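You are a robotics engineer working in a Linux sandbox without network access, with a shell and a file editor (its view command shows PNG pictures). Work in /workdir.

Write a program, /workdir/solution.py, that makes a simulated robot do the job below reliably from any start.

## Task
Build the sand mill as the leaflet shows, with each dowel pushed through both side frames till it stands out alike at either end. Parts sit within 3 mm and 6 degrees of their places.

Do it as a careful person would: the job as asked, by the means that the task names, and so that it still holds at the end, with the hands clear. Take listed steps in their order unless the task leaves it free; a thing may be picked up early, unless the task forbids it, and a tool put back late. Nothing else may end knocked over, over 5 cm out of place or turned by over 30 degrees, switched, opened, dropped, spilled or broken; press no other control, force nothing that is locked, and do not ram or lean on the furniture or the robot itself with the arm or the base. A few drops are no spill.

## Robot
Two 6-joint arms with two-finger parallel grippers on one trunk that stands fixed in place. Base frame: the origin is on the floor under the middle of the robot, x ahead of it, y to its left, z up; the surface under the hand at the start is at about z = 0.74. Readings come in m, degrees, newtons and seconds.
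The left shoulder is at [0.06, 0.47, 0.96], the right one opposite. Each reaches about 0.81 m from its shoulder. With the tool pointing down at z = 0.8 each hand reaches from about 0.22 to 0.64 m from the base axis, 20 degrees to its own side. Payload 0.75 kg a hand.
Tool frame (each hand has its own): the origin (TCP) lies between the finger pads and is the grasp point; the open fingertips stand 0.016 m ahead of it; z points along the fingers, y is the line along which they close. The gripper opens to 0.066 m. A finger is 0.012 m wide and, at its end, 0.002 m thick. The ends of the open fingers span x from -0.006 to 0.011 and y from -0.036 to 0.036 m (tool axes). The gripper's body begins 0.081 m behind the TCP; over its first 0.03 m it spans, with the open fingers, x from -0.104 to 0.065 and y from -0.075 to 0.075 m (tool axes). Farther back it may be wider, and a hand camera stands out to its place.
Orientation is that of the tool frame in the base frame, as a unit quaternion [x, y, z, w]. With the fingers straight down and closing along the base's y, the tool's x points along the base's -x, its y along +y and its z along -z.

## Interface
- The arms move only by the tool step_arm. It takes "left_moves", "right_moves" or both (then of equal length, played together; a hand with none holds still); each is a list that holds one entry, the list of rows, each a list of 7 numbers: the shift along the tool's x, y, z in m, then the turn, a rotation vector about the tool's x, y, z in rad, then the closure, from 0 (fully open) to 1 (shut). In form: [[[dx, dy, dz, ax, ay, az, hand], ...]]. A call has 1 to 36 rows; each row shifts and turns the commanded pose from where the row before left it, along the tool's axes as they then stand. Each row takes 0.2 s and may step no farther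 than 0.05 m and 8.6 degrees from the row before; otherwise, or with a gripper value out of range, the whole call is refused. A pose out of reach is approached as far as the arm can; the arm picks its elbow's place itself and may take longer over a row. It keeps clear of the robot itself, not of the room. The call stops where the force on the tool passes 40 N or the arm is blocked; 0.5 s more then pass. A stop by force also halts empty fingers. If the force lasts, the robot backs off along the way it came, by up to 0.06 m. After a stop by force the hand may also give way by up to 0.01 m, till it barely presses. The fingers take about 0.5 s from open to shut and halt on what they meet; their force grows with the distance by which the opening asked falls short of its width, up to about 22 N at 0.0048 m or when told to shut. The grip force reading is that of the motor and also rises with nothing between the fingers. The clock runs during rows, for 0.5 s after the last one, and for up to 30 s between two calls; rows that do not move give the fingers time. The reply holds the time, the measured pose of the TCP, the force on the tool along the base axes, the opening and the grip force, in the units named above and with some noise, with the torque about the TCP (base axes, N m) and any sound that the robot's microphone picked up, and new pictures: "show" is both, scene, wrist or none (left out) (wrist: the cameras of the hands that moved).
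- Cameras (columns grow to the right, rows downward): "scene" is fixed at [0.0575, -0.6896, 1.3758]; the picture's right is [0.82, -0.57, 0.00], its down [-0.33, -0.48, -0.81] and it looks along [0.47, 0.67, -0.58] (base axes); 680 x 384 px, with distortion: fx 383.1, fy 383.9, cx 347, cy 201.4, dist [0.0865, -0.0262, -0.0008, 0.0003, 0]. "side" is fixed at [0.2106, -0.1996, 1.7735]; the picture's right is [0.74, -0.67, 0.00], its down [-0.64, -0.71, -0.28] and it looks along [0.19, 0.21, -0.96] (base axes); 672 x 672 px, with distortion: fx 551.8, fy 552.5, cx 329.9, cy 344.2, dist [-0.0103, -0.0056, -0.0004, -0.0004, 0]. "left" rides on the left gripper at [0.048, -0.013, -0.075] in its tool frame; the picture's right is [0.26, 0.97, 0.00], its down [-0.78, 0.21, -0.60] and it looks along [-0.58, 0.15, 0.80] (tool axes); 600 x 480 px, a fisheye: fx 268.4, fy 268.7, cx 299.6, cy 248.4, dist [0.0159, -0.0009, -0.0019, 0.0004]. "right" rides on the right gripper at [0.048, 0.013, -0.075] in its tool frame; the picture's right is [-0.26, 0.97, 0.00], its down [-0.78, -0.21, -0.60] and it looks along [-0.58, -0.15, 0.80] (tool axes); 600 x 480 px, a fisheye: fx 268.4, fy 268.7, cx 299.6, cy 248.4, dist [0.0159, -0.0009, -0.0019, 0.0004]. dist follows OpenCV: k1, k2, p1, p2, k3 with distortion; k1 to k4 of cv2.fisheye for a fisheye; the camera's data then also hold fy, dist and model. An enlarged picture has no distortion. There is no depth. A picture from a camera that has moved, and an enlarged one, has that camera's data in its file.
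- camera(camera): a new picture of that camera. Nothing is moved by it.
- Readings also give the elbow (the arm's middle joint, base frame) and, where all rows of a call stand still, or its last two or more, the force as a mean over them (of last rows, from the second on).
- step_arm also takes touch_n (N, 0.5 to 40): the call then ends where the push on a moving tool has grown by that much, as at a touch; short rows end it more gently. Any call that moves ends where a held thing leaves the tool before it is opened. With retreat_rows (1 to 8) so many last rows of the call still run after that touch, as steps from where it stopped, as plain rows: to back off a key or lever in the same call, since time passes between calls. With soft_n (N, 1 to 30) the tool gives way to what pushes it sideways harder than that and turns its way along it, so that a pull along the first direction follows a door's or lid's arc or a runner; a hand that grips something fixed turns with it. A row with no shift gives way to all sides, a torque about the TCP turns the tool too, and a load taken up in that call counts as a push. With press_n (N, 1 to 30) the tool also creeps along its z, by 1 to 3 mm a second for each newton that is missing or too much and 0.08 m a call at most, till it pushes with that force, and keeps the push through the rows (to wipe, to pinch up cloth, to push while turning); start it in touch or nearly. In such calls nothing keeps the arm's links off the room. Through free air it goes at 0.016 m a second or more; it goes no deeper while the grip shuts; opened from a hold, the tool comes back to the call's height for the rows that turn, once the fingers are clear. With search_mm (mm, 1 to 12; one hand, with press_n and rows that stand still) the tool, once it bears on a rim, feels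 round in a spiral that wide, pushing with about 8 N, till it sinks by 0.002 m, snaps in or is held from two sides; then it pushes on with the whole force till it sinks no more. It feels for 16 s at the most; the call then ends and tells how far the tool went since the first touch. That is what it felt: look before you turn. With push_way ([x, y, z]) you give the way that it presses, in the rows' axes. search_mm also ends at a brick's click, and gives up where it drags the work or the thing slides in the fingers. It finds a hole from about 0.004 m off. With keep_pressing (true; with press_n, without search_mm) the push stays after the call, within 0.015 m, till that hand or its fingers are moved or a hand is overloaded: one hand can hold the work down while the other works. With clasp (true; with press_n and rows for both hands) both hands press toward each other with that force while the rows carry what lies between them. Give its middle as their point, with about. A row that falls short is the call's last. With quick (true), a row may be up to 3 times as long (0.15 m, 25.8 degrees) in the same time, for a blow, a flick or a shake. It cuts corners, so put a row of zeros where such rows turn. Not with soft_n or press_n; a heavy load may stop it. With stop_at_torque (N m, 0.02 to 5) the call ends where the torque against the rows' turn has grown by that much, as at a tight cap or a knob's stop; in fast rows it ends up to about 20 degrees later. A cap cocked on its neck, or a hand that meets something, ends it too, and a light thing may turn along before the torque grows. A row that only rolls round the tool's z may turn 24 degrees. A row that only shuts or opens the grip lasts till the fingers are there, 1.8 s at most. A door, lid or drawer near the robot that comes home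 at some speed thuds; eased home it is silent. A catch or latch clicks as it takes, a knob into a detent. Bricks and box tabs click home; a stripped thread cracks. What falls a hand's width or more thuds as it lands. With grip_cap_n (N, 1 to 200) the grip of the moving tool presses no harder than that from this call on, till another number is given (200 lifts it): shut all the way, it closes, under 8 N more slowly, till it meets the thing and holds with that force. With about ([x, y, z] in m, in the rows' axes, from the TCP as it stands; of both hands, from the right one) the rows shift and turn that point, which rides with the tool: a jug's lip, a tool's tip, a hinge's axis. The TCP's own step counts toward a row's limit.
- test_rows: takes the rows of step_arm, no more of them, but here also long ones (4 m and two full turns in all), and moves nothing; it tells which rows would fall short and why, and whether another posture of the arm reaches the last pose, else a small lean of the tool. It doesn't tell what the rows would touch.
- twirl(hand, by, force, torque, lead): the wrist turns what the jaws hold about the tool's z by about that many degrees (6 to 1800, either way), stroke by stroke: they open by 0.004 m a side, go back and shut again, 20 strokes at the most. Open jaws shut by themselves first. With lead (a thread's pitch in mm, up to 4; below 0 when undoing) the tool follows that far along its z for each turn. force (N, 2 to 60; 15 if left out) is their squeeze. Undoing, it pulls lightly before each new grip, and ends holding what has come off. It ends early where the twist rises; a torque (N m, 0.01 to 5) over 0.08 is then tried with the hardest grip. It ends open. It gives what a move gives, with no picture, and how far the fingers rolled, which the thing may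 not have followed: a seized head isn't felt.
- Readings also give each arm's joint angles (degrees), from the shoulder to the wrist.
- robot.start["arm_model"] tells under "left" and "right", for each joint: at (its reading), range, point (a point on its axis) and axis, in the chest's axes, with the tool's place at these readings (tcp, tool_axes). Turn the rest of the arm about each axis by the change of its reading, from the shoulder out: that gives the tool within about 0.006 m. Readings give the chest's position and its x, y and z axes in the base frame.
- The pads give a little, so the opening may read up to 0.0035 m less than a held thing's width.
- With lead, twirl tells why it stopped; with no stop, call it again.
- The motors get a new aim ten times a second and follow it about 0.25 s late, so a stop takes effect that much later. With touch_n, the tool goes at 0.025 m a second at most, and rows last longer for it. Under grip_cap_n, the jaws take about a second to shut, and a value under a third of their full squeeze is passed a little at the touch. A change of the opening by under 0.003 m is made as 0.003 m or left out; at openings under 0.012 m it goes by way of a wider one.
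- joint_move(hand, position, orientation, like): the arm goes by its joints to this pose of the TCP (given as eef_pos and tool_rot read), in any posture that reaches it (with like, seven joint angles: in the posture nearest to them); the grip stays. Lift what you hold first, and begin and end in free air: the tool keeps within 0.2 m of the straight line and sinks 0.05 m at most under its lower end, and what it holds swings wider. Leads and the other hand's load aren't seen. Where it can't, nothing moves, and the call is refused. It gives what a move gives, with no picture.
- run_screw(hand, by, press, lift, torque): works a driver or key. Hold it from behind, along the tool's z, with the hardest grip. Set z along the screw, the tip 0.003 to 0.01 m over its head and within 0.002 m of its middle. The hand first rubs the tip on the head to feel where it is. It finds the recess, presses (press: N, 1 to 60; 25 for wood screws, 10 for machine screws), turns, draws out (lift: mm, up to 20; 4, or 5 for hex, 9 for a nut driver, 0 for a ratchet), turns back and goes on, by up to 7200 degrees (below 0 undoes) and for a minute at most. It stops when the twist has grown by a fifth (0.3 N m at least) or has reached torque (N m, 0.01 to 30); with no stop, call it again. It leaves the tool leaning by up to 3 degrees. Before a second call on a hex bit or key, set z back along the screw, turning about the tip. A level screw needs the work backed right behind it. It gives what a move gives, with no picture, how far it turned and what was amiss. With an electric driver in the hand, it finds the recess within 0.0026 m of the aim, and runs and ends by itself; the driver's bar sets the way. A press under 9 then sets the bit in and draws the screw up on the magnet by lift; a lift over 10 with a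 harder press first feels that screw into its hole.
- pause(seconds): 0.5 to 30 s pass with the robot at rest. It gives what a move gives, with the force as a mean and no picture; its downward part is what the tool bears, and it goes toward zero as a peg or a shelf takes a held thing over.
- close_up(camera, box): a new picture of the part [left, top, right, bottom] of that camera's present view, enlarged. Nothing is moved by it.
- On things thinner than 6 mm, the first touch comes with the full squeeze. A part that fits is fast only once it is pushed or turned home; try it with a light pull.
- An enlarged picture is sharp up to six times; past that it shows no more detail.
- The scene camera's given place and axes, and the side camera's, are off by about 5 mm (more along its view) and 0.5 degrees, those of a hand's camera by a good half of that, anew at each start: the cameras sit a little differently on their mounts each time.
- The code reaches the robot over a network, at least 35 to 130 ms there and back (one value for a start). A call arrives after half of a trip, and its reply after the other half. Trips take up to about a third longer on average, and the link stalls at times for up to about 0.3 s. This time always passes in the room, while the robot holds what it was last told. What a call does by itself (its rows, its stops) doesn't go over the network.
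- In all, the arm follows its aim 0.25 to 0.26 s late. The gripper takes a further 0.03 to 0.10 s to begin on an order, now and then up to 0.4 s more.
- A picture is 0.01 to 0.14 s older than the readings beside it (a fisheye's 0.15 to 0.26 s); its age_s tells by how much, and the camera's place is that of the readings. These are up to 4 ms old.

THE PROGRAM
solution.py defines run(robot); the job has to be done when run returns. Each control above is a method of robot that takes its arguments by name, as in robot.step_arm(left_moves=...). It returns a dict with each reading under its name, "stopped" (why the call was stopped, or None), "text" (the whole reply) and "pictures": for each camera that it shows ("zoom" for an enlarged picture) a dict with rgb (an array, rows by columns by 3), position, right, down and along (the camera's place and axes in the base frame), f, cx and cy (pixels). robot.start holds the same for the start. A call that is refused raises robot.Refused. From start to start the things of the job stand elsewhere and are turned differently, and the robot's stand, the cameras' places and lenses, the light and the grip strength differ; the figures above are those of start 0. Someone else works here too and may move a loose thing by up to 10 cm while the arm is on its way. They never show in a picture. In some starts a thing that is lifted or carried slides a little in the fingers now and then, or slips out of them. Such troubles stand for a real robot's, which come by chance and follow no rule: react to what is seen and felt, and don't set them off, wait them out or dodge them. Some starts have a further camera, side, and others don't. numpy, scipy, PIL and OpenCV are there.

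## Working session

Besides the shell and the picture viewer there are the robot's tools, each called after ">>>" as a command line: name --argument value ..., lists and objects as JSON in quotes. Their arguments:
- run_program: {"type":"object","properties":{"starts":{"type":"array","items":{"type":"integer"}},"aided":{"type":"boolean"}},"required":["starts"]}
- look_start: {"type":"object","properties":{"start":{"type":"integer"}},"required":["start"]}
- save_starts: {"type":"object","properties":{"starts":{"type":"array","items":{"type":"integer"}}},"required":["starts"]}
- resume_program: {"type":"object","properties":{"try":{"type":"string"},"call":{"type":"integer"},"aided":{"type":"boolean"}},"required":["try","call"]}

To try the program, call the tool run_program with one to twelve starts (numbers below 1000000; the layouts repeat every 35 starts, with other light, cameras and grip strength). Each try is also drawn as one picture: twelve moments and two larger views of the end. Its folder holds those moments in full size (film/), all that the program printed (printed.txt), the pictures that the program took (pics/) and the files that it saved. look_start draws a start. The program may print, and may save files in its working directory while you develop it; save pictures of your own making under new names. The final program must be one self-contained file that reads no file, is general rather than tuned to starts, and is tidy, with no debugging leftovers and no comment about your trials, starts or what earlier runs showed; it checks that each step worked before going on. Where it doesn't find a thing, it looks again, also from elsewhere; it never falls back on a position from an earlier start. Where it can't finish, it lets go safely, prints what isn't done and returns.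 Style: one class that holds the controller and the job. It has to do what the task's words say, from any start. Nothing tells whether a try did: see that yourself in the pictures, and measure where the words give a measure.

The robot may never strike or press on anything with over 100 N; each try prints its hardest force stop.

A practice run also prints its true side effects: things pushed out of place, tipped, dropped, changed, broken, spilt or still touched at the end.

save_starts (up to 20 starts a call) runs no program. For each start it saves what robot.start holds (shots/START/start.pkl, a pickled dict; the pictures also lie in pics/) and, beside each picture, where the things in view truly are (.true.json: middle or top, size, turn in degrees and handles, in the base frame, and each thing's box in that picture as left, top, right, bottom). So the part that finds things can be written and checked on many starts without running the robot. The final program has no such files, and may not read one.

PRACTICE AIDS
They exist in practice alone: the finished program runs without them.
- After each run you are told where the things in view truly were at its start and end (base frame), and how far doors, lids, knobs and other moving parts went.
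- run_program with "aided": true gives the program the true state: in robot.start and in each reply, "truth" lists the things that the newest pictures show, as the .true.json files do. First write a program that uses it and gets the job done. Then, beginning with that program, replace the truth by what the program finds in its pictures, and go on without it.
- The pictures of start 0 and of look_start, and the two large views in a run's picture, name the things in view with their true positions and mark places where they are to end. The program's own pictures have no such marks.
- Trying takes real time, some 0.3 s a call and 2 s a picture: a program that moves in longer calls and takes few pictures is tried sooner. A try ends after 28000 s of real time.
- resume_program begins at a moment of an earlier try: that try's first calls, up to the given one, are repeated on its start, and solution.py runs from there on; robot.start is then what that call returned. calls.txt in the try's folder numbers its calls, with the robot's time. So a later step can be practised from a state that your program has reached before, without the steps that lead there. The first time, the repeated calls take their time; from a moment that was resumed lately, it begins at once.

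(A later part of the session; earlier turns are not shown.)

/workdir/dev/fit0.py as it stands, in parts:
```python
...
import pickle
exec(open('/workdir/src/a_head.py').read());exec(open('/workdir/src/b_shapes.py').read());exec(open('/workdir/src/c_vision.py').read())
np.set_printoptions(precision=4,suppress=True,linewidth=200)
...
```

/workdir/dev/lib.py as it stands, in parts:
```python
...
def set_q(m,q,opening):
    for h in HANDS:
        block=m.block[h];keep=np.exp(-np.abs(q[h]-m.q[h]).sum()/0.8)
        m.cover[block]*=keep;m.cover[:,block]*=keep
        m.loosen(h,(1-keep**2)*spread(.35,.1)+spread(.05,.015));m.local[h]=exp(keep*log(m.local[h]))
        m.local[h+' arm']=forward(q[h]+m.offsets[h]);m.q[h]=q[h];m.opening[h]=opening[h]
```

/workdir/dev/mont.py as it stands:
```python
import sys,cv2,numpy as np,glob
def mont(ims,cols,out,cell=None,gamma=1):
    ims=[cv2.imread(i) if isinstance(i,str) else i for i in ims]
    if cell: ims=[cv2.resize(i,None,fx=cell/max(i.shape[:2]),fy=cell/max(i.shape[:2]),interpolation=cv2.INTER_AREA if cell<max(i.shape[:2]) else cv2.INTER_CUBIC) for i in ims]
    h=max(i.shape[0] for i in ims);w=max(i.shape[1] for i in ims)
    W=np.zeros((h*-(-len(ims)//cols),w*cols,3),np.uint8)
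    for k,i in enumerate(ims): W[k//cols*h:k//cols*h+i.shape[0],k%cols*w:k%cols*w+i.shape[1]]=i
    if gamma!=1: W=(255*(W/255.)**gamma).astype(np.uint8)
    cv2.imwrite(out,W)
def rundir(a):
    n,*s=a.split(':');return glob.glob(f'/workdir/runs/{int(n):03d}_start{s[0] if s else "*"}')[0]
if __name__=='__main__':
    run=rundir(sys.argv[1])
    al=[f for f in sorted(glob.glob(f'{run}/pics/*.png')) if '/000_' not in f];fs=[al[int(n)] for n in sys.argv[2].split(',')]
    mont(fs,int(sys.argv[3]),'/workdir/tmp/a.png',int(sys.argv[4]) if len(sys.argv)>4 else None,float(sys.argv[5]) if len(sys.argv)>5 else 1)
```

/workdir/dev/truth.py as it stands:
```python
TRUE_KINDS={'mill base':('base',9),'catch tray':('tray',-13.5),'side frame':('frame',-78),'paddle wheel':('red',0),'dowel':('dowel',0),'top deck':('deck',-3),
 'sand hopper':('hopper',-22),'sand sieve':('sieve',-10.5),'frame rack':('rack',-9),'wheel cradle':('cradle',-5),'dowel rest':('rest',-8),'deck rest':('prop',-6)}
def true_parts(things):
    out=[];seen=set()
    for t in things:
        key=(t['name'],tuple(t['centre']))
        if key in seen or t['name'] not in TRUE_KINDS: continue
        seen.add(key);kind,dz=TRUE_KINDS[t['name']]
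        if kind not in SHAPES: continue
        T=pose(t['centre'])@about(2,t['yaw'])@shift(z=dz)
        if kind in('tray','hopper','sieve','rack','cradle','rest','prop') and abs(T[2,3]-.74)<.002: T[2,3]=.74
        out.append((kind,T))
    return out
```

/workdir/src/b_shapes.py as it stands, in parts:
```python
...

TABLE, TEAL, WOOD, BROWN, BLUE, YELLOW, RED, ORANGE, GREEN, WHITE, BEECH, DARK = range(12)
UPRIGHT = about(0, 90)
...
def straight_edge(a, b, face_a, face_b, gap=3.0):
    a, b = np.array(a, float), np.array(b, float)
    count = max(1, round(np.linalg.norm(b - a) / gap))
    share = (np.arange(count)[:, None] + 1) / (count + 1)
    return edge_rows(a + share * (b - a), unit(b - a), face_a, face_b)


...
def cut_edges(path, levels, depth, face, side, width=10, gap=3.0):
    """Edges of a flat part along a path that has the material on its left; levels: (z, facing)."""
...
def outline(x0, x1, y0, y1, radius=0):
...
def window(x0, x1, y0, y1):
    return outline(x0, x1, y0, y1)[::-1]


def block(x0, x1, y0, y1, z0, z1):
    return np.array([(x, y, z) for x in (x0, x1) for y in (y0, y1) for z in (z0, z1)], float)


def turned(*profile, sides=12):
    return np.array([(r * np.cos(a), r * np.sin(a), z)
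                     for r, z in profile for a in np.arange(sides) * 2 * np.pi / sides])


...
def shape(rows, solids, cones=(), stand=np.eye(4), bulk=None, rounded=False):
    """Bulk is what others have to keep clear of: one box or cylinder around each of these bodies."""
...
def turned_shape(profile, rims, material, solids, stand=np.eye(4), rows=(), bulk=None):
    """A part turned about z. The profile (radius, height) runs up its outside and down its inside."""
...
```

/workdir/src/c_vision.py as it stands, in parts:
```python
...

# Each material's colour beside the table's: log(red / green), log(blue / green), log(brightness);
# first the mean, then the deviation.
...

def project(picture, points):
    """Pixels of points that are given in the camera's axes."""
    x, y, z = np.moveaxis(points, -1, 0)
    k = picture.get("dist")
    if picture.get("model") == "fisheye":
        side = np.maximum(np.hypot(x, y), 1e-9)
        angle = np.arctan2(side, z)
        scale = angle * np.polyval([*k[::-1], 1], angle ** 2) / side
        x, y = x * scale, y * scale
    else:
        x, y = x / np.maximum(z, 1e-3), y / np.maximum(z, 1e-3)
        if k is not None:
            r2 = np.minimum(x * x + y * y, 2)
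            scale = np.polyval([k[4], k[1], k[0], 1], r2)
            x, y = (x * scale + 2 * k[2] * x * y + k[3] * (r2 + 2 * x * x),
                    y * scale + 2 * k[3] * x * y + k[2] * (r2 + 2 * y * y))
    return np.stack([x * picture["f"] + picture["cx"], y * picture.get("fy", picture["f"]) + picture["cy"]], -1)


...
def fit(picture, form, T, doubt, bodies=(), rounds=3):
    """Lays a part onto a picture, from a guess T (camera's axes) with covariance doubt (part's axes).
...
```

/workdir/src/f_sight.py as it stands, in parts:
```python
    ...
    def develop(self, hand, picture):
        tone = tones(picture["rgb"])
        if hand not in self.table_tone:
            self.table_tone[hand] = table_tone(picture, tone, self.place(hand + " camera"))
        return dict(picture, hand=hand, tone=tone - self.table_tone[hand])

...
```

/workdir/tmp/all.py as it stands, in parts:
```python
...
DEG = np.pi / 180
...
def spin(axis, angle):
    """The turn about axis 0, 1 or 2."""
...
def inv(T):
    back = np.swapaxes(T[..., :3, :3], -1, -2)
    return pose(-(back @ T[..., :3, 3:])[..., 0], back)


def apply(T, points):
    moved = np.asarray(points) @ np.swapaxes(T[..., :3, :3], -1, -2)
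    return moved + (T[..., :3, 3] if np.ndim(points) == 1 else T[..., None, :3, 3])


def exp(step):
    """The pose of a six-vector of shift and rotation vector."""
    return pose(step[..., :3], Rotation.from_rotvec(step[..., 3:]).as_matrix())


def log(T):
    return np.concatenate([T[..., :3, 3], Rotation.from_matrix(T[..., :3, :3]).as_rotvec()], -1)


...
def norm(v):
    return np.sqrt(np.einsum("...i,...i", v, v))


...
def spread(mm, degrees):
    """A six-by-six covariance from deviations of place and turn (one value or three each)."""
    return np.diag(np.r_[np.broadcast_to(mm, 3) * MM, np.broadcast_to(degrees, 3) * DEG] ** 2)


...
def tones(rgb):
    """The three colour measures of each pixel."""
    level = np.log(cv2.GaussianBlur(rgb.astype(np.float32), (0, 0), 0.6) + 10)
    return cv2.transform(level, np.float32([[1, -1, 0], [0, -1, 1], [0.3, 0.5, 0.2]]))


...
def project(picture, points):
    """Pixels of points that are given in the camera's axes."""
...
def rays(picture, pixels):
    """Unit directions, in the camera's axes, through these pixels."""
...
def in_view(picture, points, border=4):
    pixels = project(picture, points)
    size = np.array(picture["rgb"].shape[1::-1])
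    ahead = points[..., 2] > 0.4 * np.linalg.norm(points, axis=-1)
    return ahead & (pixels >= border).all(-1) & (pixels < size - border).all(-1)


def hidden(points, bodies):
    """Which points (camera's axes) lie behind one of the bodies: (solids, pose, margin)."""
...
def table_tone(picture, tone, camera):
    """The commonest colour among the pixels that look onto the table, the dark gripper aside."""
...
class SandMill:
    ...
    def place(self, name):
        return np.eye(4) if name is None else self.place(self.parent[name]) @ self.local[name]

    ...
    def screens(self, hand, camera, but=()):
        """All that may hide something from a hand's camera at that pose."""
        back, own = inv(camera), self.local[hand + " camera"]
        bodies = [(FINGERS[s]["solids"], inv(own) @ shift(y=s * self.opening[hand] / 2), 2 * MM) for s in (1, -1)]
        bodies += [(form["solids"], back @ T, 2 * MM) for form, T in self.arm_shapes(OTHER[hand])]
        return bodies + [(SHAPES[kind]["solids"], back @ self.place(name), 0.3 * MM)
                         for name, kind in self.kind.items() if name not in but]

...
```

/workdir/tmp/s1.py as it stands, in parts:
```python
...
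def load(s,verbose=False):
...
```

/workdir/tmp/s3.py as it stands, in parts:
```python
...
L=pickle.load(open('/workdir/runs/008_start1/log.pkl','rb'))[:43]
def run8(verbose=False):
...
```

View /workdir/tmp/a.png

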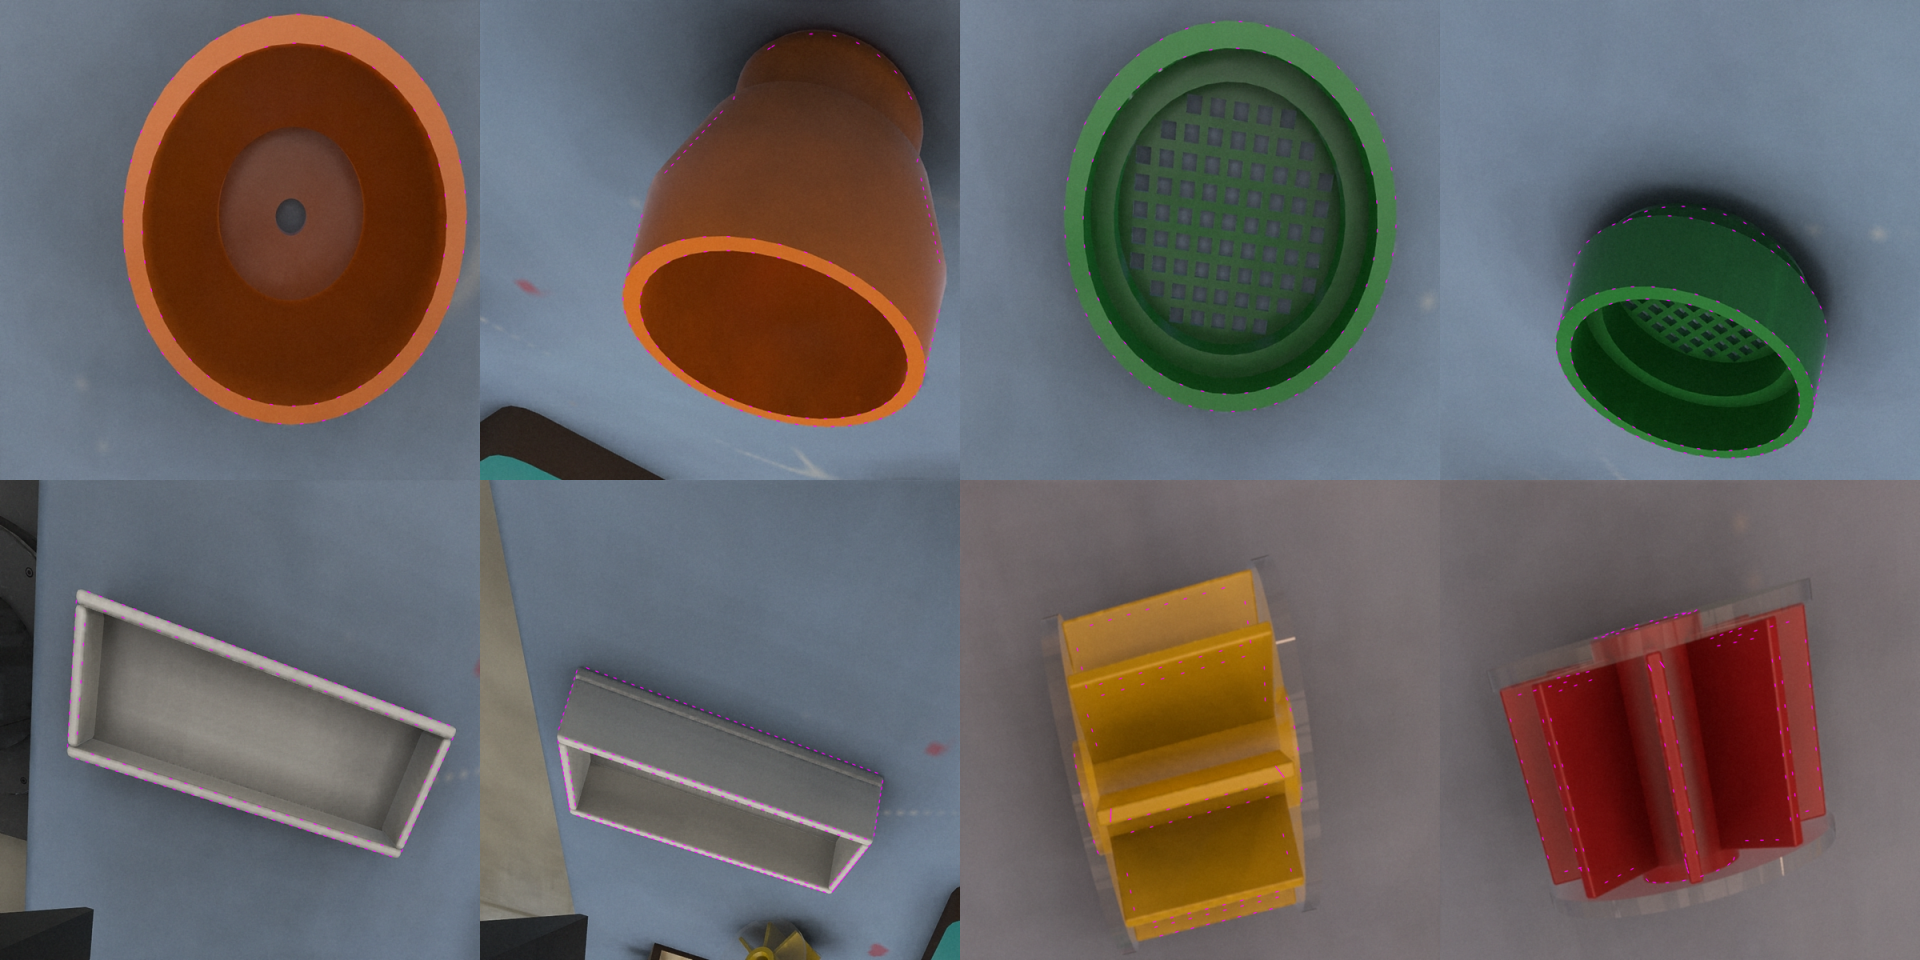

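```bash
cd /workdir && cat > tmp/s4.py <<'E'
exec(open('/workdir/tmp/s1.py').read().split("if __name__")[0])
S={k:[] for k in range(12)}
def collect(P,f):
    seen=f['seen'];ok=(np.abs(f['miss'])<1)&(f['found']>.05)
    for sign,key in((-1,'inner'),(1,'outer')):
        u=(seen['pixel']+sign*2.5*seen['normal'])[ok];mat=seen[key][ok]
        if len(u)==0: continue
        t=cv2.remap(P['tone'],u[None].astype(np.float32),None,cv2.INTER_LINEAR)[0]
        for k in set(mat):
            if k>=0: S[k].append(t[mat==k][::max(1,(mat==k).sum()//30)])
orig=SandMill.match
def match(self,P,name):
    r=orig(self,P,name)
    if r and self.last_fit['share']>.45: collect(P,self.last_fit)
    return r
SandMill.match=match
for s in(0,1,3,4,5,6,7,8,9,10,11):
    m,pics=load(s);print(s,{h:np.round(v,2) for h,v in m.table_tone.items()})
    for p,P in pics:
        set_q(m,p['q'],p['opening']);C=m.place(p['hand']+' camera')
        g=np.c_[np.random.uniform(.27,.62,400),np.random.uniform(-.5,.5,400),np.full(400,.74)];pt=apply(inv(C),g)
        pt=pt[in_view(P,pt,30)];pt=pt[~hidden(pt,[(a,b,c+.004) for a,b,c in m.screens(p['hand'],C)])]
        u=project(P,pt).astype(int);S[0].append(P['tone'][u[:,1],u[:,0]][:30])
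S={k:np.vstack(v) for k,v in S.items() if v};pickle.dump(S,open('/workdir/tmp/colours.pkl','wb'))
cols=[(200,170,140),(160,160,0),(120,190,230),(30,60,110),(255,60,0),(0,220,220),(0,0,255),(0,130,255),(0,170,0),(180,180,180),(200,0,200),(0,0,0)]
W=np.full((800,1600,3),255,np.uint8)
for k,v in S.items():
    print(k,len(v),np.round(np.median(v,0),2),np.round((np.percentile(v,84,0)-np.percentile(v,16,0))/2,2))
    for t in v[::max(1,len(v)//900)]:
        cv2.circle(W,(int(330+t[0]*220),int(200-t[1]*220)),1,cols[k],-1)
        cv2.circle(W,(int(1200+np.arctan2(t[1]+.2,t[0]-.12)*120),int(200-t[2]*260)),1,cols[k],-1)
cv2.imwrite('/workdir/tmp/a.png',W)
E
python3 tmp/s4.py
```

```text
0 {'left': array([-0.1 ,  0.11,  5.1 ], dtype=float32), 'right': array([-0.07,  0.09,  5.26], dtype=float32)}
1 {'left': array([-0.11,  0.11,  5.06], dtype=float32), 'right': array([0.05, 0.02, 5.02], dtype=float32)}
3 {'left': array([-0.09,  0.09,  5.18], dtype=float32), 'right': array([-0.11,  0.11,  5.15], dtype=float32)}
4 {'left': array([-0.11,  0.12,  5.12], dtype=float32), 'right': array([-0.13,  0.13,  5.17], dtype=float32)}
5 {'left': array([-0.09,  0.11,  4.96], dtype=float32), 'right': array([-0.07,  0.08,  5.28], dtype=float32)}
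6 {'left': array([-0.15,  0.14,  5.13], dtype=float32), 'right': array([-0.06,  0.06,  5.05], dtype=float32)}
7 {'left': array([-0.1 ,  0.09,  5.04], dtype=float32), 'right': array([-0.11,  0.11,  5.07], dtype=float32)}
8 {'left': array([-0.07,  0.09,  4.77], dtype=float32), 'right': array([-0.08,  0.13,  5.11], dtype=float32)}
9 {'left': array([-0.09,  0.13,  5.17], dtype=float32), 'right': array([-0.09,  0.13,  5.05], dtype=float32)}
10 {'left': array([-0.08,  0.11,  5.03], dtype=float32), 'right': array([-0.08,  0.12,  5.17], dtype=float32)}
11 {'left': array([-0.08,  0.11,  4.97], dtype=float32), 'right': array([-0.07,  0.09,  5.05], dtype=float32)}
0 2640 [ 0.    0.   -0.01] [0.01 0.01 0.1 ]
1 3668 [-0.62 -0.13 -0.3 ] [0.08 0.01 0.08]
2 9128 [ 0.24 -0.36 -0.22] [0.04 0.06 0.29]
3 10375 [ 0.26 -0.31 -0.83] [0.09 0.12 0.38]
4 2714 [-0.19  0.44 -0.55] [0.06 0.05 0.1 ]
5 2173 [ 0.29 -1.17 -0.34] [0.04 0.55 0.22]
6 2114 [ 1.06 -0.07 -0.89] [0.41 0.03 0.33]
7 1562 [ 0.6  -0.56 -0.64] [0.22 0.52 0.42]
8 2221 [-0.56 -0.54 -1.03] [0.29 0.28 0.45]
9 1084 [ 0.1  -0.12 -0.21] [0.04 0.05 0.18]
10 1335 [ 0.32 -0.47 -0.17] [0.02 0.03 0.11]
```

View /workdir/tmp/a.png

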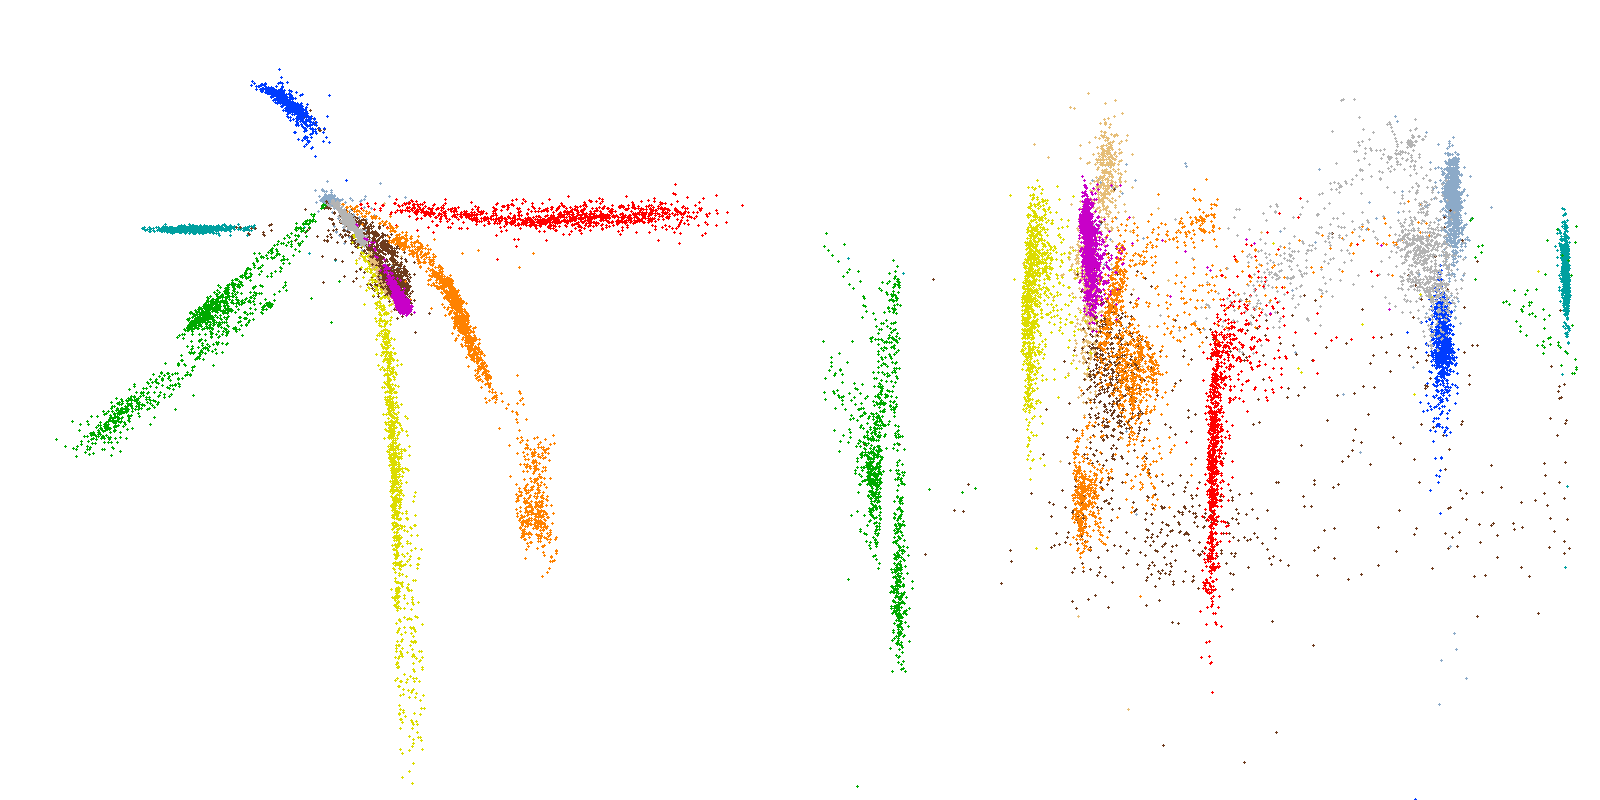

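```bash
cd /workdir && cat > tmp/s5.py <<'E'
exec(open('/workdir/tmp/s3.py').read().split("if __name__")[0])
m,R=run8()
for k in(0,1,7,8,9,10,11,12,19,20,21,22,23,24,25,26,31,32,34,35,37,38,41,42):
    p=L[k]
    try: print(k,p['cam'],p.get('model','zoom'),np.round(table_tone(p,tones(p['rgb']),R[k]),2))
    except Exception as e: print(k,e)
S={k:[] for k in range(12)}
for key,v in R.items():
    if not isinstance(key,tuple) or 'model' in v[0]: continue
    P,f=v;seen=f['seen'];ok=(np.abs(f['miss'])<1)&(f['found']>.02)
    for sign,kk in((-1,'inner'),(1,'outer')):
        u=(seen['pixel']+sign*2.5*seen['normal'])[ok];mat=seen[kk][ok]
        if len(u)==0: continue
        t=cv2.remap(P['tone'],u[None].astype(np.float32),None,cv2.INTER_LINEAR)[0]
        for k in set(mat):
            if k>=0: S[k].append(t[mat==k])
for k,v in S.items():
    if v: v=np.vstack(v);print(k,len(v),np.round(np.median(v,0),2),np.round((np.percentile(v,84,0)-np.percentile(v,16,0))/2,2))
E
python3 tmp/s5.py
```

```text
0 left fisheye [-0.11  0.11  5.19]
1 left zoom [ 0.13 -0.25  4.75]
7 left fisheye [-0.11  0.11  5.14]
8 left zoom [-0.12  0.12  4.87]
9 left fisheye [-0.11  0.11  5.05]
10 left zoom [-0.11  0.11  4.99]
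11 left fisheye [-0.11  0.11  5.1 ]
12 left zoom [-0.09  0.1   4.8 ]
19 left fisheye [-0.12  0.11  5.02]
20 left zoom [-0.1   0.11  4.76]
21 left fisheye [-0.11  0.11  5.11]
22 left zoom [-0.11  0.12  4.85]
23 left fisheye [-0.12  0.11  5.05]
24 left zoom [-0.12  0.12  4.89]
25 right fisheye [0.05 0.02 5.07]
26 right zoom [0.07 0.01 4.75]
31 right fisheye [0.05 0.02 5.17]
32 right zoom [0.05 0.03 4.88]
34 right fisheye [0.05 0.02 5.14]
35 right zoom [0.05 0.03 4.91]
37 right fisheye [0.05 0.02 5.1 ]
38 right zoom [0.05 0.03 4.86]
41 right fisheye [0.05 0.02 5.08]
42 right zoom [0.05 0.03 4.9 ]
1 905 [-0.61 -0.14 -0.43] [0.07 0.01 0.05]
2 2086 [ 0.26 -0.39 -0.39] [0.03 0.04 0.15]
3 2371 [ 0.33 -0.31 -1.08] [0.06 0.07 0.33]
4 670 [-0.15  0.42 -0.69] [0.05 0.04 0.04]
5 165 [ 0.28 -0.95 -0.57] [0.05 0.41 0.24]
6 322 [ 0.85 -0.1  -0.79] [0.33 0.04 0.19]
7 294 [ 0.68 -0.74 -0.28] [0.16 0.45 0.41]
8 256 [-0.66 -0.74 -0.56] [0.28 0.19 0.41]
9 537 [ 0.14 -0.16  0.06] [0.03 0.03 0.32]
10 1122 [ 0.35 -0.5  -0.56] [0.03 0.06 0.37]
```

```bash
cd /workdir && python3 - <<'E'
s=open('src/c_vision.py').read()
a=s.index("# Each material's colour");b=s.index("def project")
s=s[:a]+'''# Each material's colour beside the table's, as log(red / green), log(blue / green) and log(brightness);
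# then the direction in which its saturation varies, and the deviations along it, across it and in brightness.
COLOURS = np.float32([
    [0.00, 0.00, -0.05, 0, 0.03, 0.03, 0.25],
    [-0.62, -0.13, -0.27, 0, 0.16, 0.04, 0.22],
    [0.25, -0.38, -0.15, -58, 0.10, 0.04, 0.33],
    [0.29, -0.30, -0.95, -52, 0.16, 0.07, 0.38],
    [-0.18, 0.43, -0.53, -50, 0.12, 0.06, 0.22],
    [0.29, -1.25, -0.35, -86, 0.55, 0.05, 0.32],
    [1.08, -0.07, -0.80, 0, 0.42, 0.06, 0.36],
    [0.66, -0.72, -0.50, -68, 0.45, 0.09, 0.45],
    [-0.62, -0.60, -0.90, 45, 0.36, 0.07, 0.45],
    [0.12, -0.14, -0.05, -50, 0.05, 0.03, 0.30],
    [0.33, -0.48, -0.22, -60, 0.08, 0.035, 0.30]])
WHITENING = np.float32(spin(2, -COLOURS[:, 3] * DEG) / COLOURS[:, 4:, None])


def tones(rgb):
    """The three colour measures of each pixel."""
    level = np.log(cv2.GaussianBlur(rgb.astype(np.float32), (0, 0), 0.6) + 10)
    return cv2.transform(level, np.float32([[1, -1, 0], [0, -1, 1], [0.3, 0.5, 0.2]]))


def likeness(tone, material):
    """From 0 to 1: how well these colours suit the material (one for all, or one each)."""
    off = tone - COLOURS[material, :3]
    off = np.einsum("ijk,ik->ij", WHITENING[material], off) if np.ndim(material) else off @ WHITENING[material].T
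    return 1 / (1 + np.einsum("...i,...i", off, off) / 8) ** 2


'''+s[b:]
open('src/c_vision.py','w').write(s)
s=open('src/b_shapes.py').read()
s=s.replace("WHITE, BEECH, DARK = range(12)","WHITE, BEECH = range(11)")
open('src/b_shapes.py','w').write(s)
s=open('src/f_sight.py').read()
s=s.replace('''        return dict(picture, hand=hand, tone=tone - self.table_tone[hand])''','''        exposure = np.float32([0, 0, 0 if picture.get("model") == "fisheye" else 0.2])
        return dict(picture, hand=hand, tone=tone - self.table_tone[hand] + exposure)''')
open('src/f_sight.py','w').write(s)
E
cat > tmp/s6.py <<'E'
exec(open('/workdir/tmp/s3.py').read().split("if __name__")[0])
m,R=run8()
def wheel(colour,w=15,ro=27,t=1,rh=9,lh=20,cs=7):
    rows, solids = [], [turned((rh, -lh), (rh, lh), sides=8)]
    for k in range(8):
        out, across = spin(2, 45 * k * DEG)[:, :2].T
        for s in (1, -1):
            flank, tip = (across * s, 15, colour), (out, 2, colour)
            rows.append(straight_edge(ro * out + t*s * across - w * Z, ro * out + t*s * across + w * Z, flank, tip, 4))
            rows += [straight_edge(13 * out + t*s * across + w * e * Z, ro * out + t*s * across + w * e * Z,flank, (e * Z, 2, colour), 4) for e in (1, -1)]
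        solids.append(block(0, ro, -t, t, -w, w) @ spin(2, 45 * k * DEG).T)
    profile = [(5.5, 2-lh), (cs, -lh), (rh, -lh), (rh, lh), (cs, lh), (5.5, lh-2)]
    wh = turned_shape(profile, (2, 3), colour, solids, UPRIGHT, rows, [solids[0], turned((28, -17), (28, 17))]);wh["cones"] = ()
    return wh
def hopper(c,r0=15,z0=3,r1=19,z1=12,z2=30,ri=24,top=44):
    profile = [(0, 0), (r0, 0), (17, z0), (17, z1), (r1, z1), (27, z2), (27, top), (ri, top), (ri, 30)]
    return turned_shape(profile, (1, 6, 7), ORANGE, [turned(*profile[1:4]), turned(*profile[4:7], sides=16)])
def sieve(c,r0=21.5,r1=23.5,z1=7,ri=24,top=21,ro=27):
    profile = [(0, 0), (r0, 0), (r1, 3), (r1, z1), (ro, z1), (ro, top), (ri, top), (ri, 9)]
    return turned_shape(profile, (1, 4, 5, 6), GREEN, [turned(*profile[1:4]), turned(*profile[4:6], sides=16)])
def dowel(c,r=5,re=3.5,l=48,lt=44):
    profile = [(0, -l), (re, -l), (r, -lt), (r, lt), (re, l), (0, l)]
    return turned_shape(profile, (1, 4), BEECH, [turned(*profile[1:5], sides=8)], UPRIGHT)
def tray(c,a=54,b=19,h=27,t=2.5,z0=0):
    rim = outline(-a, a, -b, b)
    rows = cut_edges(rim, [(h, 1)], 27, WHITE, WHITE, width=2.5) + cut_edges(rim, [(z0, -1)], 27, WHITE, WHITE)
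    rows += cut_edges(window(t-a, a-t, t-b, b-t), [(h, 1)], 24, WHITE, WHITE, width=2.5, gap=5)
    rows += [straight_edge((x, y, 0), (x, y, h), (X * np.sign(x), 30, WHITE), (Y * np.sign(y), 30, WHITE)) for x, y in rim[:4]]
    walls = [(-a, a, b-t, b), (-a, a, -b, t-b), (a-t, a, -b, b), (-a, t-a, -b, b)]
    return shape(rows, [block(*w, 0, h) for w in walls] + [block(-a, a, -b, b, 0, 2.5)])
import inspect
for fn,kinds in((wheel,('red','yellow')),(hopper,('hopper',)),(sieve,('sieve',)),(dowel,('dowel',)),(tray,('tray',))):
    data=[(v[0],m.kind[key[1]],inv(R[key[0]])@m.place(key[1]) if fn is not wheel else v[1]['pose'],key) for key,v in R.items() if isinstance(key,tuple) and m.kind[key[1]] in kinds and('model' not in v[0] or fn in(wheel,tray) and v[1]['count']>100)][:12]
    P={k:v.default for k,v in list(inspect.signature(fn).parameters.items())[1:]}
    def cost(P,upd=False):
        sh={k:fn({'red':RED,'yellow':YELLOW}.get(k),**P) for k in kinds};tot=[]
        for i,(p,k,T,key) in enumerate(data):
            f=fit(p,sh[k],T,spread(.4,.4) if not(upd and fn is wheel) else spread(1,(1,4,1)),rounds=2)
            if f: tot.append(np.mean(f['found']*np.exp(-.5*(f['miss']/.6)**2)))
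            if upd and f and fn is wheel: data[i]=(p,k,f['pose'],key)
        return np.mean(tot)
    best=cost(P);print(fn.__name__,len(data),round(best,3))
    for step in(1,.5,.25):
        cost(P,True);best=cost(P)
        for k in P:
            for sg in(1,-1):
                while True:
                    Q=dict(P);Q[k]+=sg*step*(.4 if k=='t' else 1)
                    c=cost(Q)
                    if c>best+1e-3: best,P=c,Q
                    else: break
    print(round(best,3),P)
E
time python3 tmp/s6.py
```

```text
wheel 12 0.365
0.549 {'w': 17, 'ro': 27.75, 't': 1.1, 'rh': 10, 'lh': 20, 'cs': 7}
hopper 3 0.785
0.812 {'r0': 13.75, 'z0': 3, 'r1': 19, 'z1': 12, 'z2': 30, 'ri': 24, 'top': 44.25}
sieve 2 0.564
0.6 {'r0': 19.5, 'r1': 23.5, 'z1': 6.75, 'ri': 24, 'top': 21, 'ro': 27}
dowel 12 0.599
0.622 {'r': 5, 're': 3.5, 'l': 48, 'lt': 45.25}
tray 9 0.601
0.685 {'a': 54, 'b': 19, 'h': 26.5, 't': 2.6, 'z0': 2}
real	0m18.610s
user	0m30.203s
sys	0m0.340s
```

```bash
cd /workdir && cat > tmp/s7.py <<'E'
exec(open('/workdir/tmp/s1.py').read().split("if __name__")[0])
m,pics=load(0)
ims=[];C={}
for k in(1,5):
    p,P=pics[k];set_q(m,p['q'],p['opening']);m.match(P,'base0');m.match(P,'deck10');m.match(P,'frame3');C[k]=m.place(p['hand']+' camera')
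    x0,y0=(170,70) if k==1 else (250,80)
    ims.append(cv2.resize(p['rgb'][y0:y0+210,x0:x0+250,::-1],None,fx=3.5,fy=3.5,interpolation=cv2.INTER_CUBIC))
pickle.dump([(pics[k][0],C[k]) for k in(1,5)],open('/workdir/tmp/leaf.pkl','wb'))
mont(ims,2,'/workdir/tmp/a.png')
E
python3 tmp/s7.py
```

```text
(no output)
```

View /workdir/tmp/a.png

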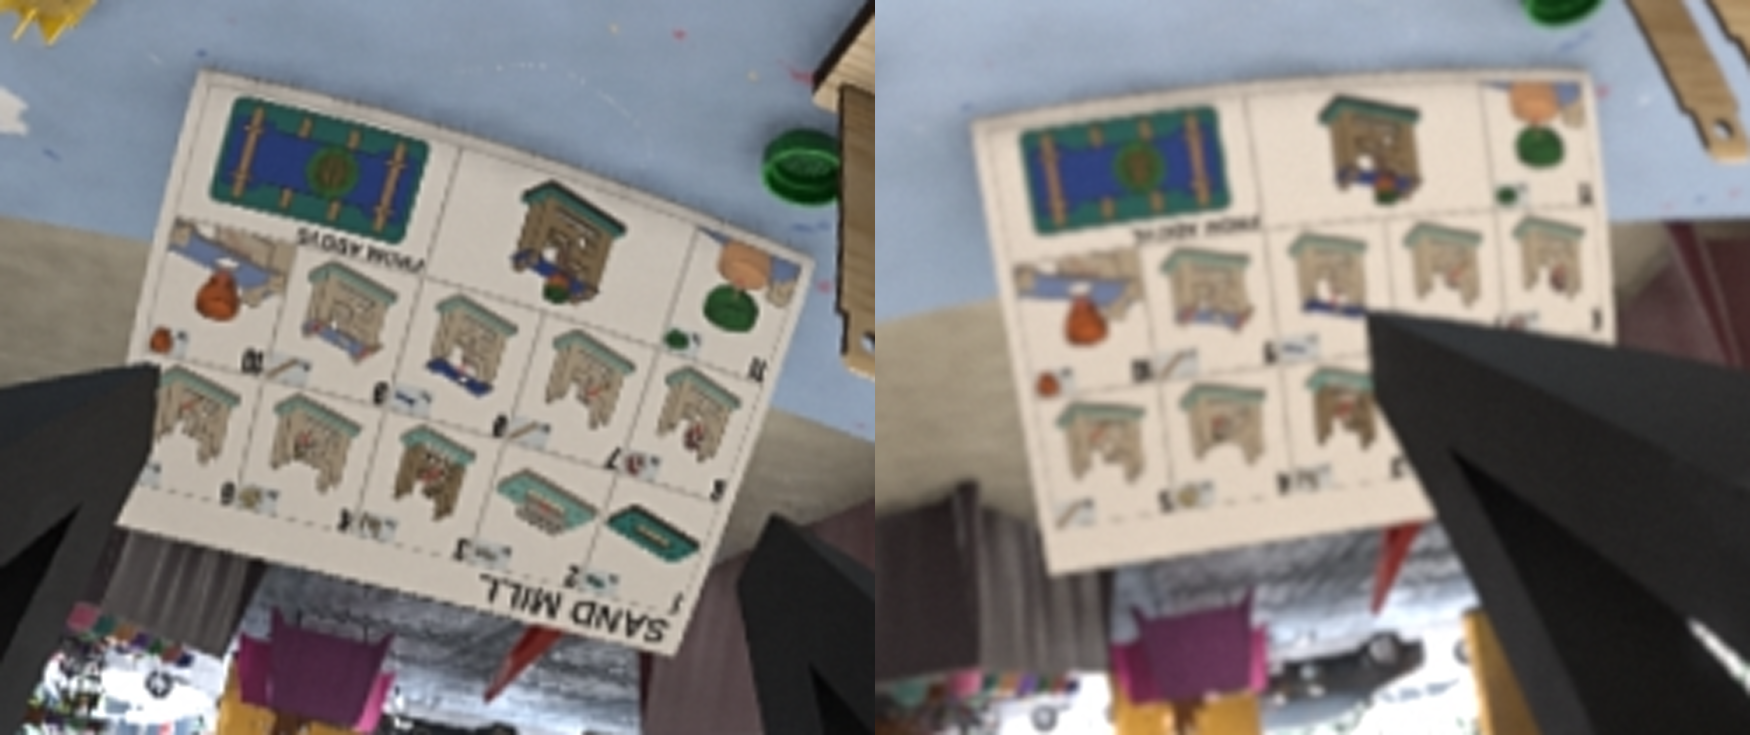

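```bash
cd /workdir && cat > tmp/s8.py <<'E'
exec(open('/workdir/dev/lib.py').read())
(p1,C1),(p2,C2)=pickle.load(open('/workdir/tmp/leaf.pkl','rb'))
def ray(p,C,u,o): return C[:3,3],C[:3,:3]@rays(p,(np.array(u)+.5)/3.5-.5+o)
def tri(a,b):
    (o1,d1),(o2,d2)=a,b;t=np.linalg.lstsq(np.c_[d1,-d2],o2-o1,rcond=None)[0];return (o1+d1*t[0]+o2+d2*t[1])/2
P={}
for n,u1,u2 in(('A',(199,70),(97,122)),('B',(815,258),(714,68)),('D',(117,523),(177,576))):
    a,b=ray(p1,C1,u1,(170,70)),ray(p2,C2,u2,(250,80));P[n]=tri(a,b);print(n,P[n],[o+d*(.74-o[2])/d[2] for o,d in(a,b)])
print(norm(P['A']-P['B']),norm(P['A']-P['D']),P['D']-P['A'])
t=tones(p1['rgb'])-table_tone(p1,tones(p1['rgb']),C1);print(t[70+int(570/3.5),170+int(350/3.5)],t[70+int(230/3.5),170+int(480/3.5)])
t=tones(p2['rgb'])-table_tone(p2,tones(p2['rgb']),C2);print(t[80+int(540/3.5),250+int(300/3.5)],t[80+int(150/3.5),250+int(420/3.5)])
ims=[cv2.imread(f'/workdir/shots/{s}/pics/000_scene.png') for s in(0,1,2,3,5,8,9,10,12,14,17,23)]
mont(ims,4,'/workdir/tmp/a.png',480)
E
python3 tmp/s8.py
```

```text
A [ 0.742  -0.1042  0.7495] [array([ 0.754 , -0.1079,  0.74  ]), array([ 0.7537, -0.1057,  0.74  ])]
B [0.7543 0.3089 0.7493] [array([0.7666, 0.3156, 0.74  ]), array([0.7658, 0.3175, 0.74  ])]
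D [ 0.9987 -0.121   0.9868] [array([ 2.2657, -0.4058,  0.74  ]), array([ 2.3466, -0.2629,  0.74  ])]
0.41321544907381996 0.3499994523471244 [ 0.2567 -0.0168  0.2374]
[ 0.1425 -0.1753  0.172 ] [ 0.1391 -0.1672  0.1796]
[ 0.1416 -0.1777  0.1599] [ 0.1315 -0.1699  0.1927]
```

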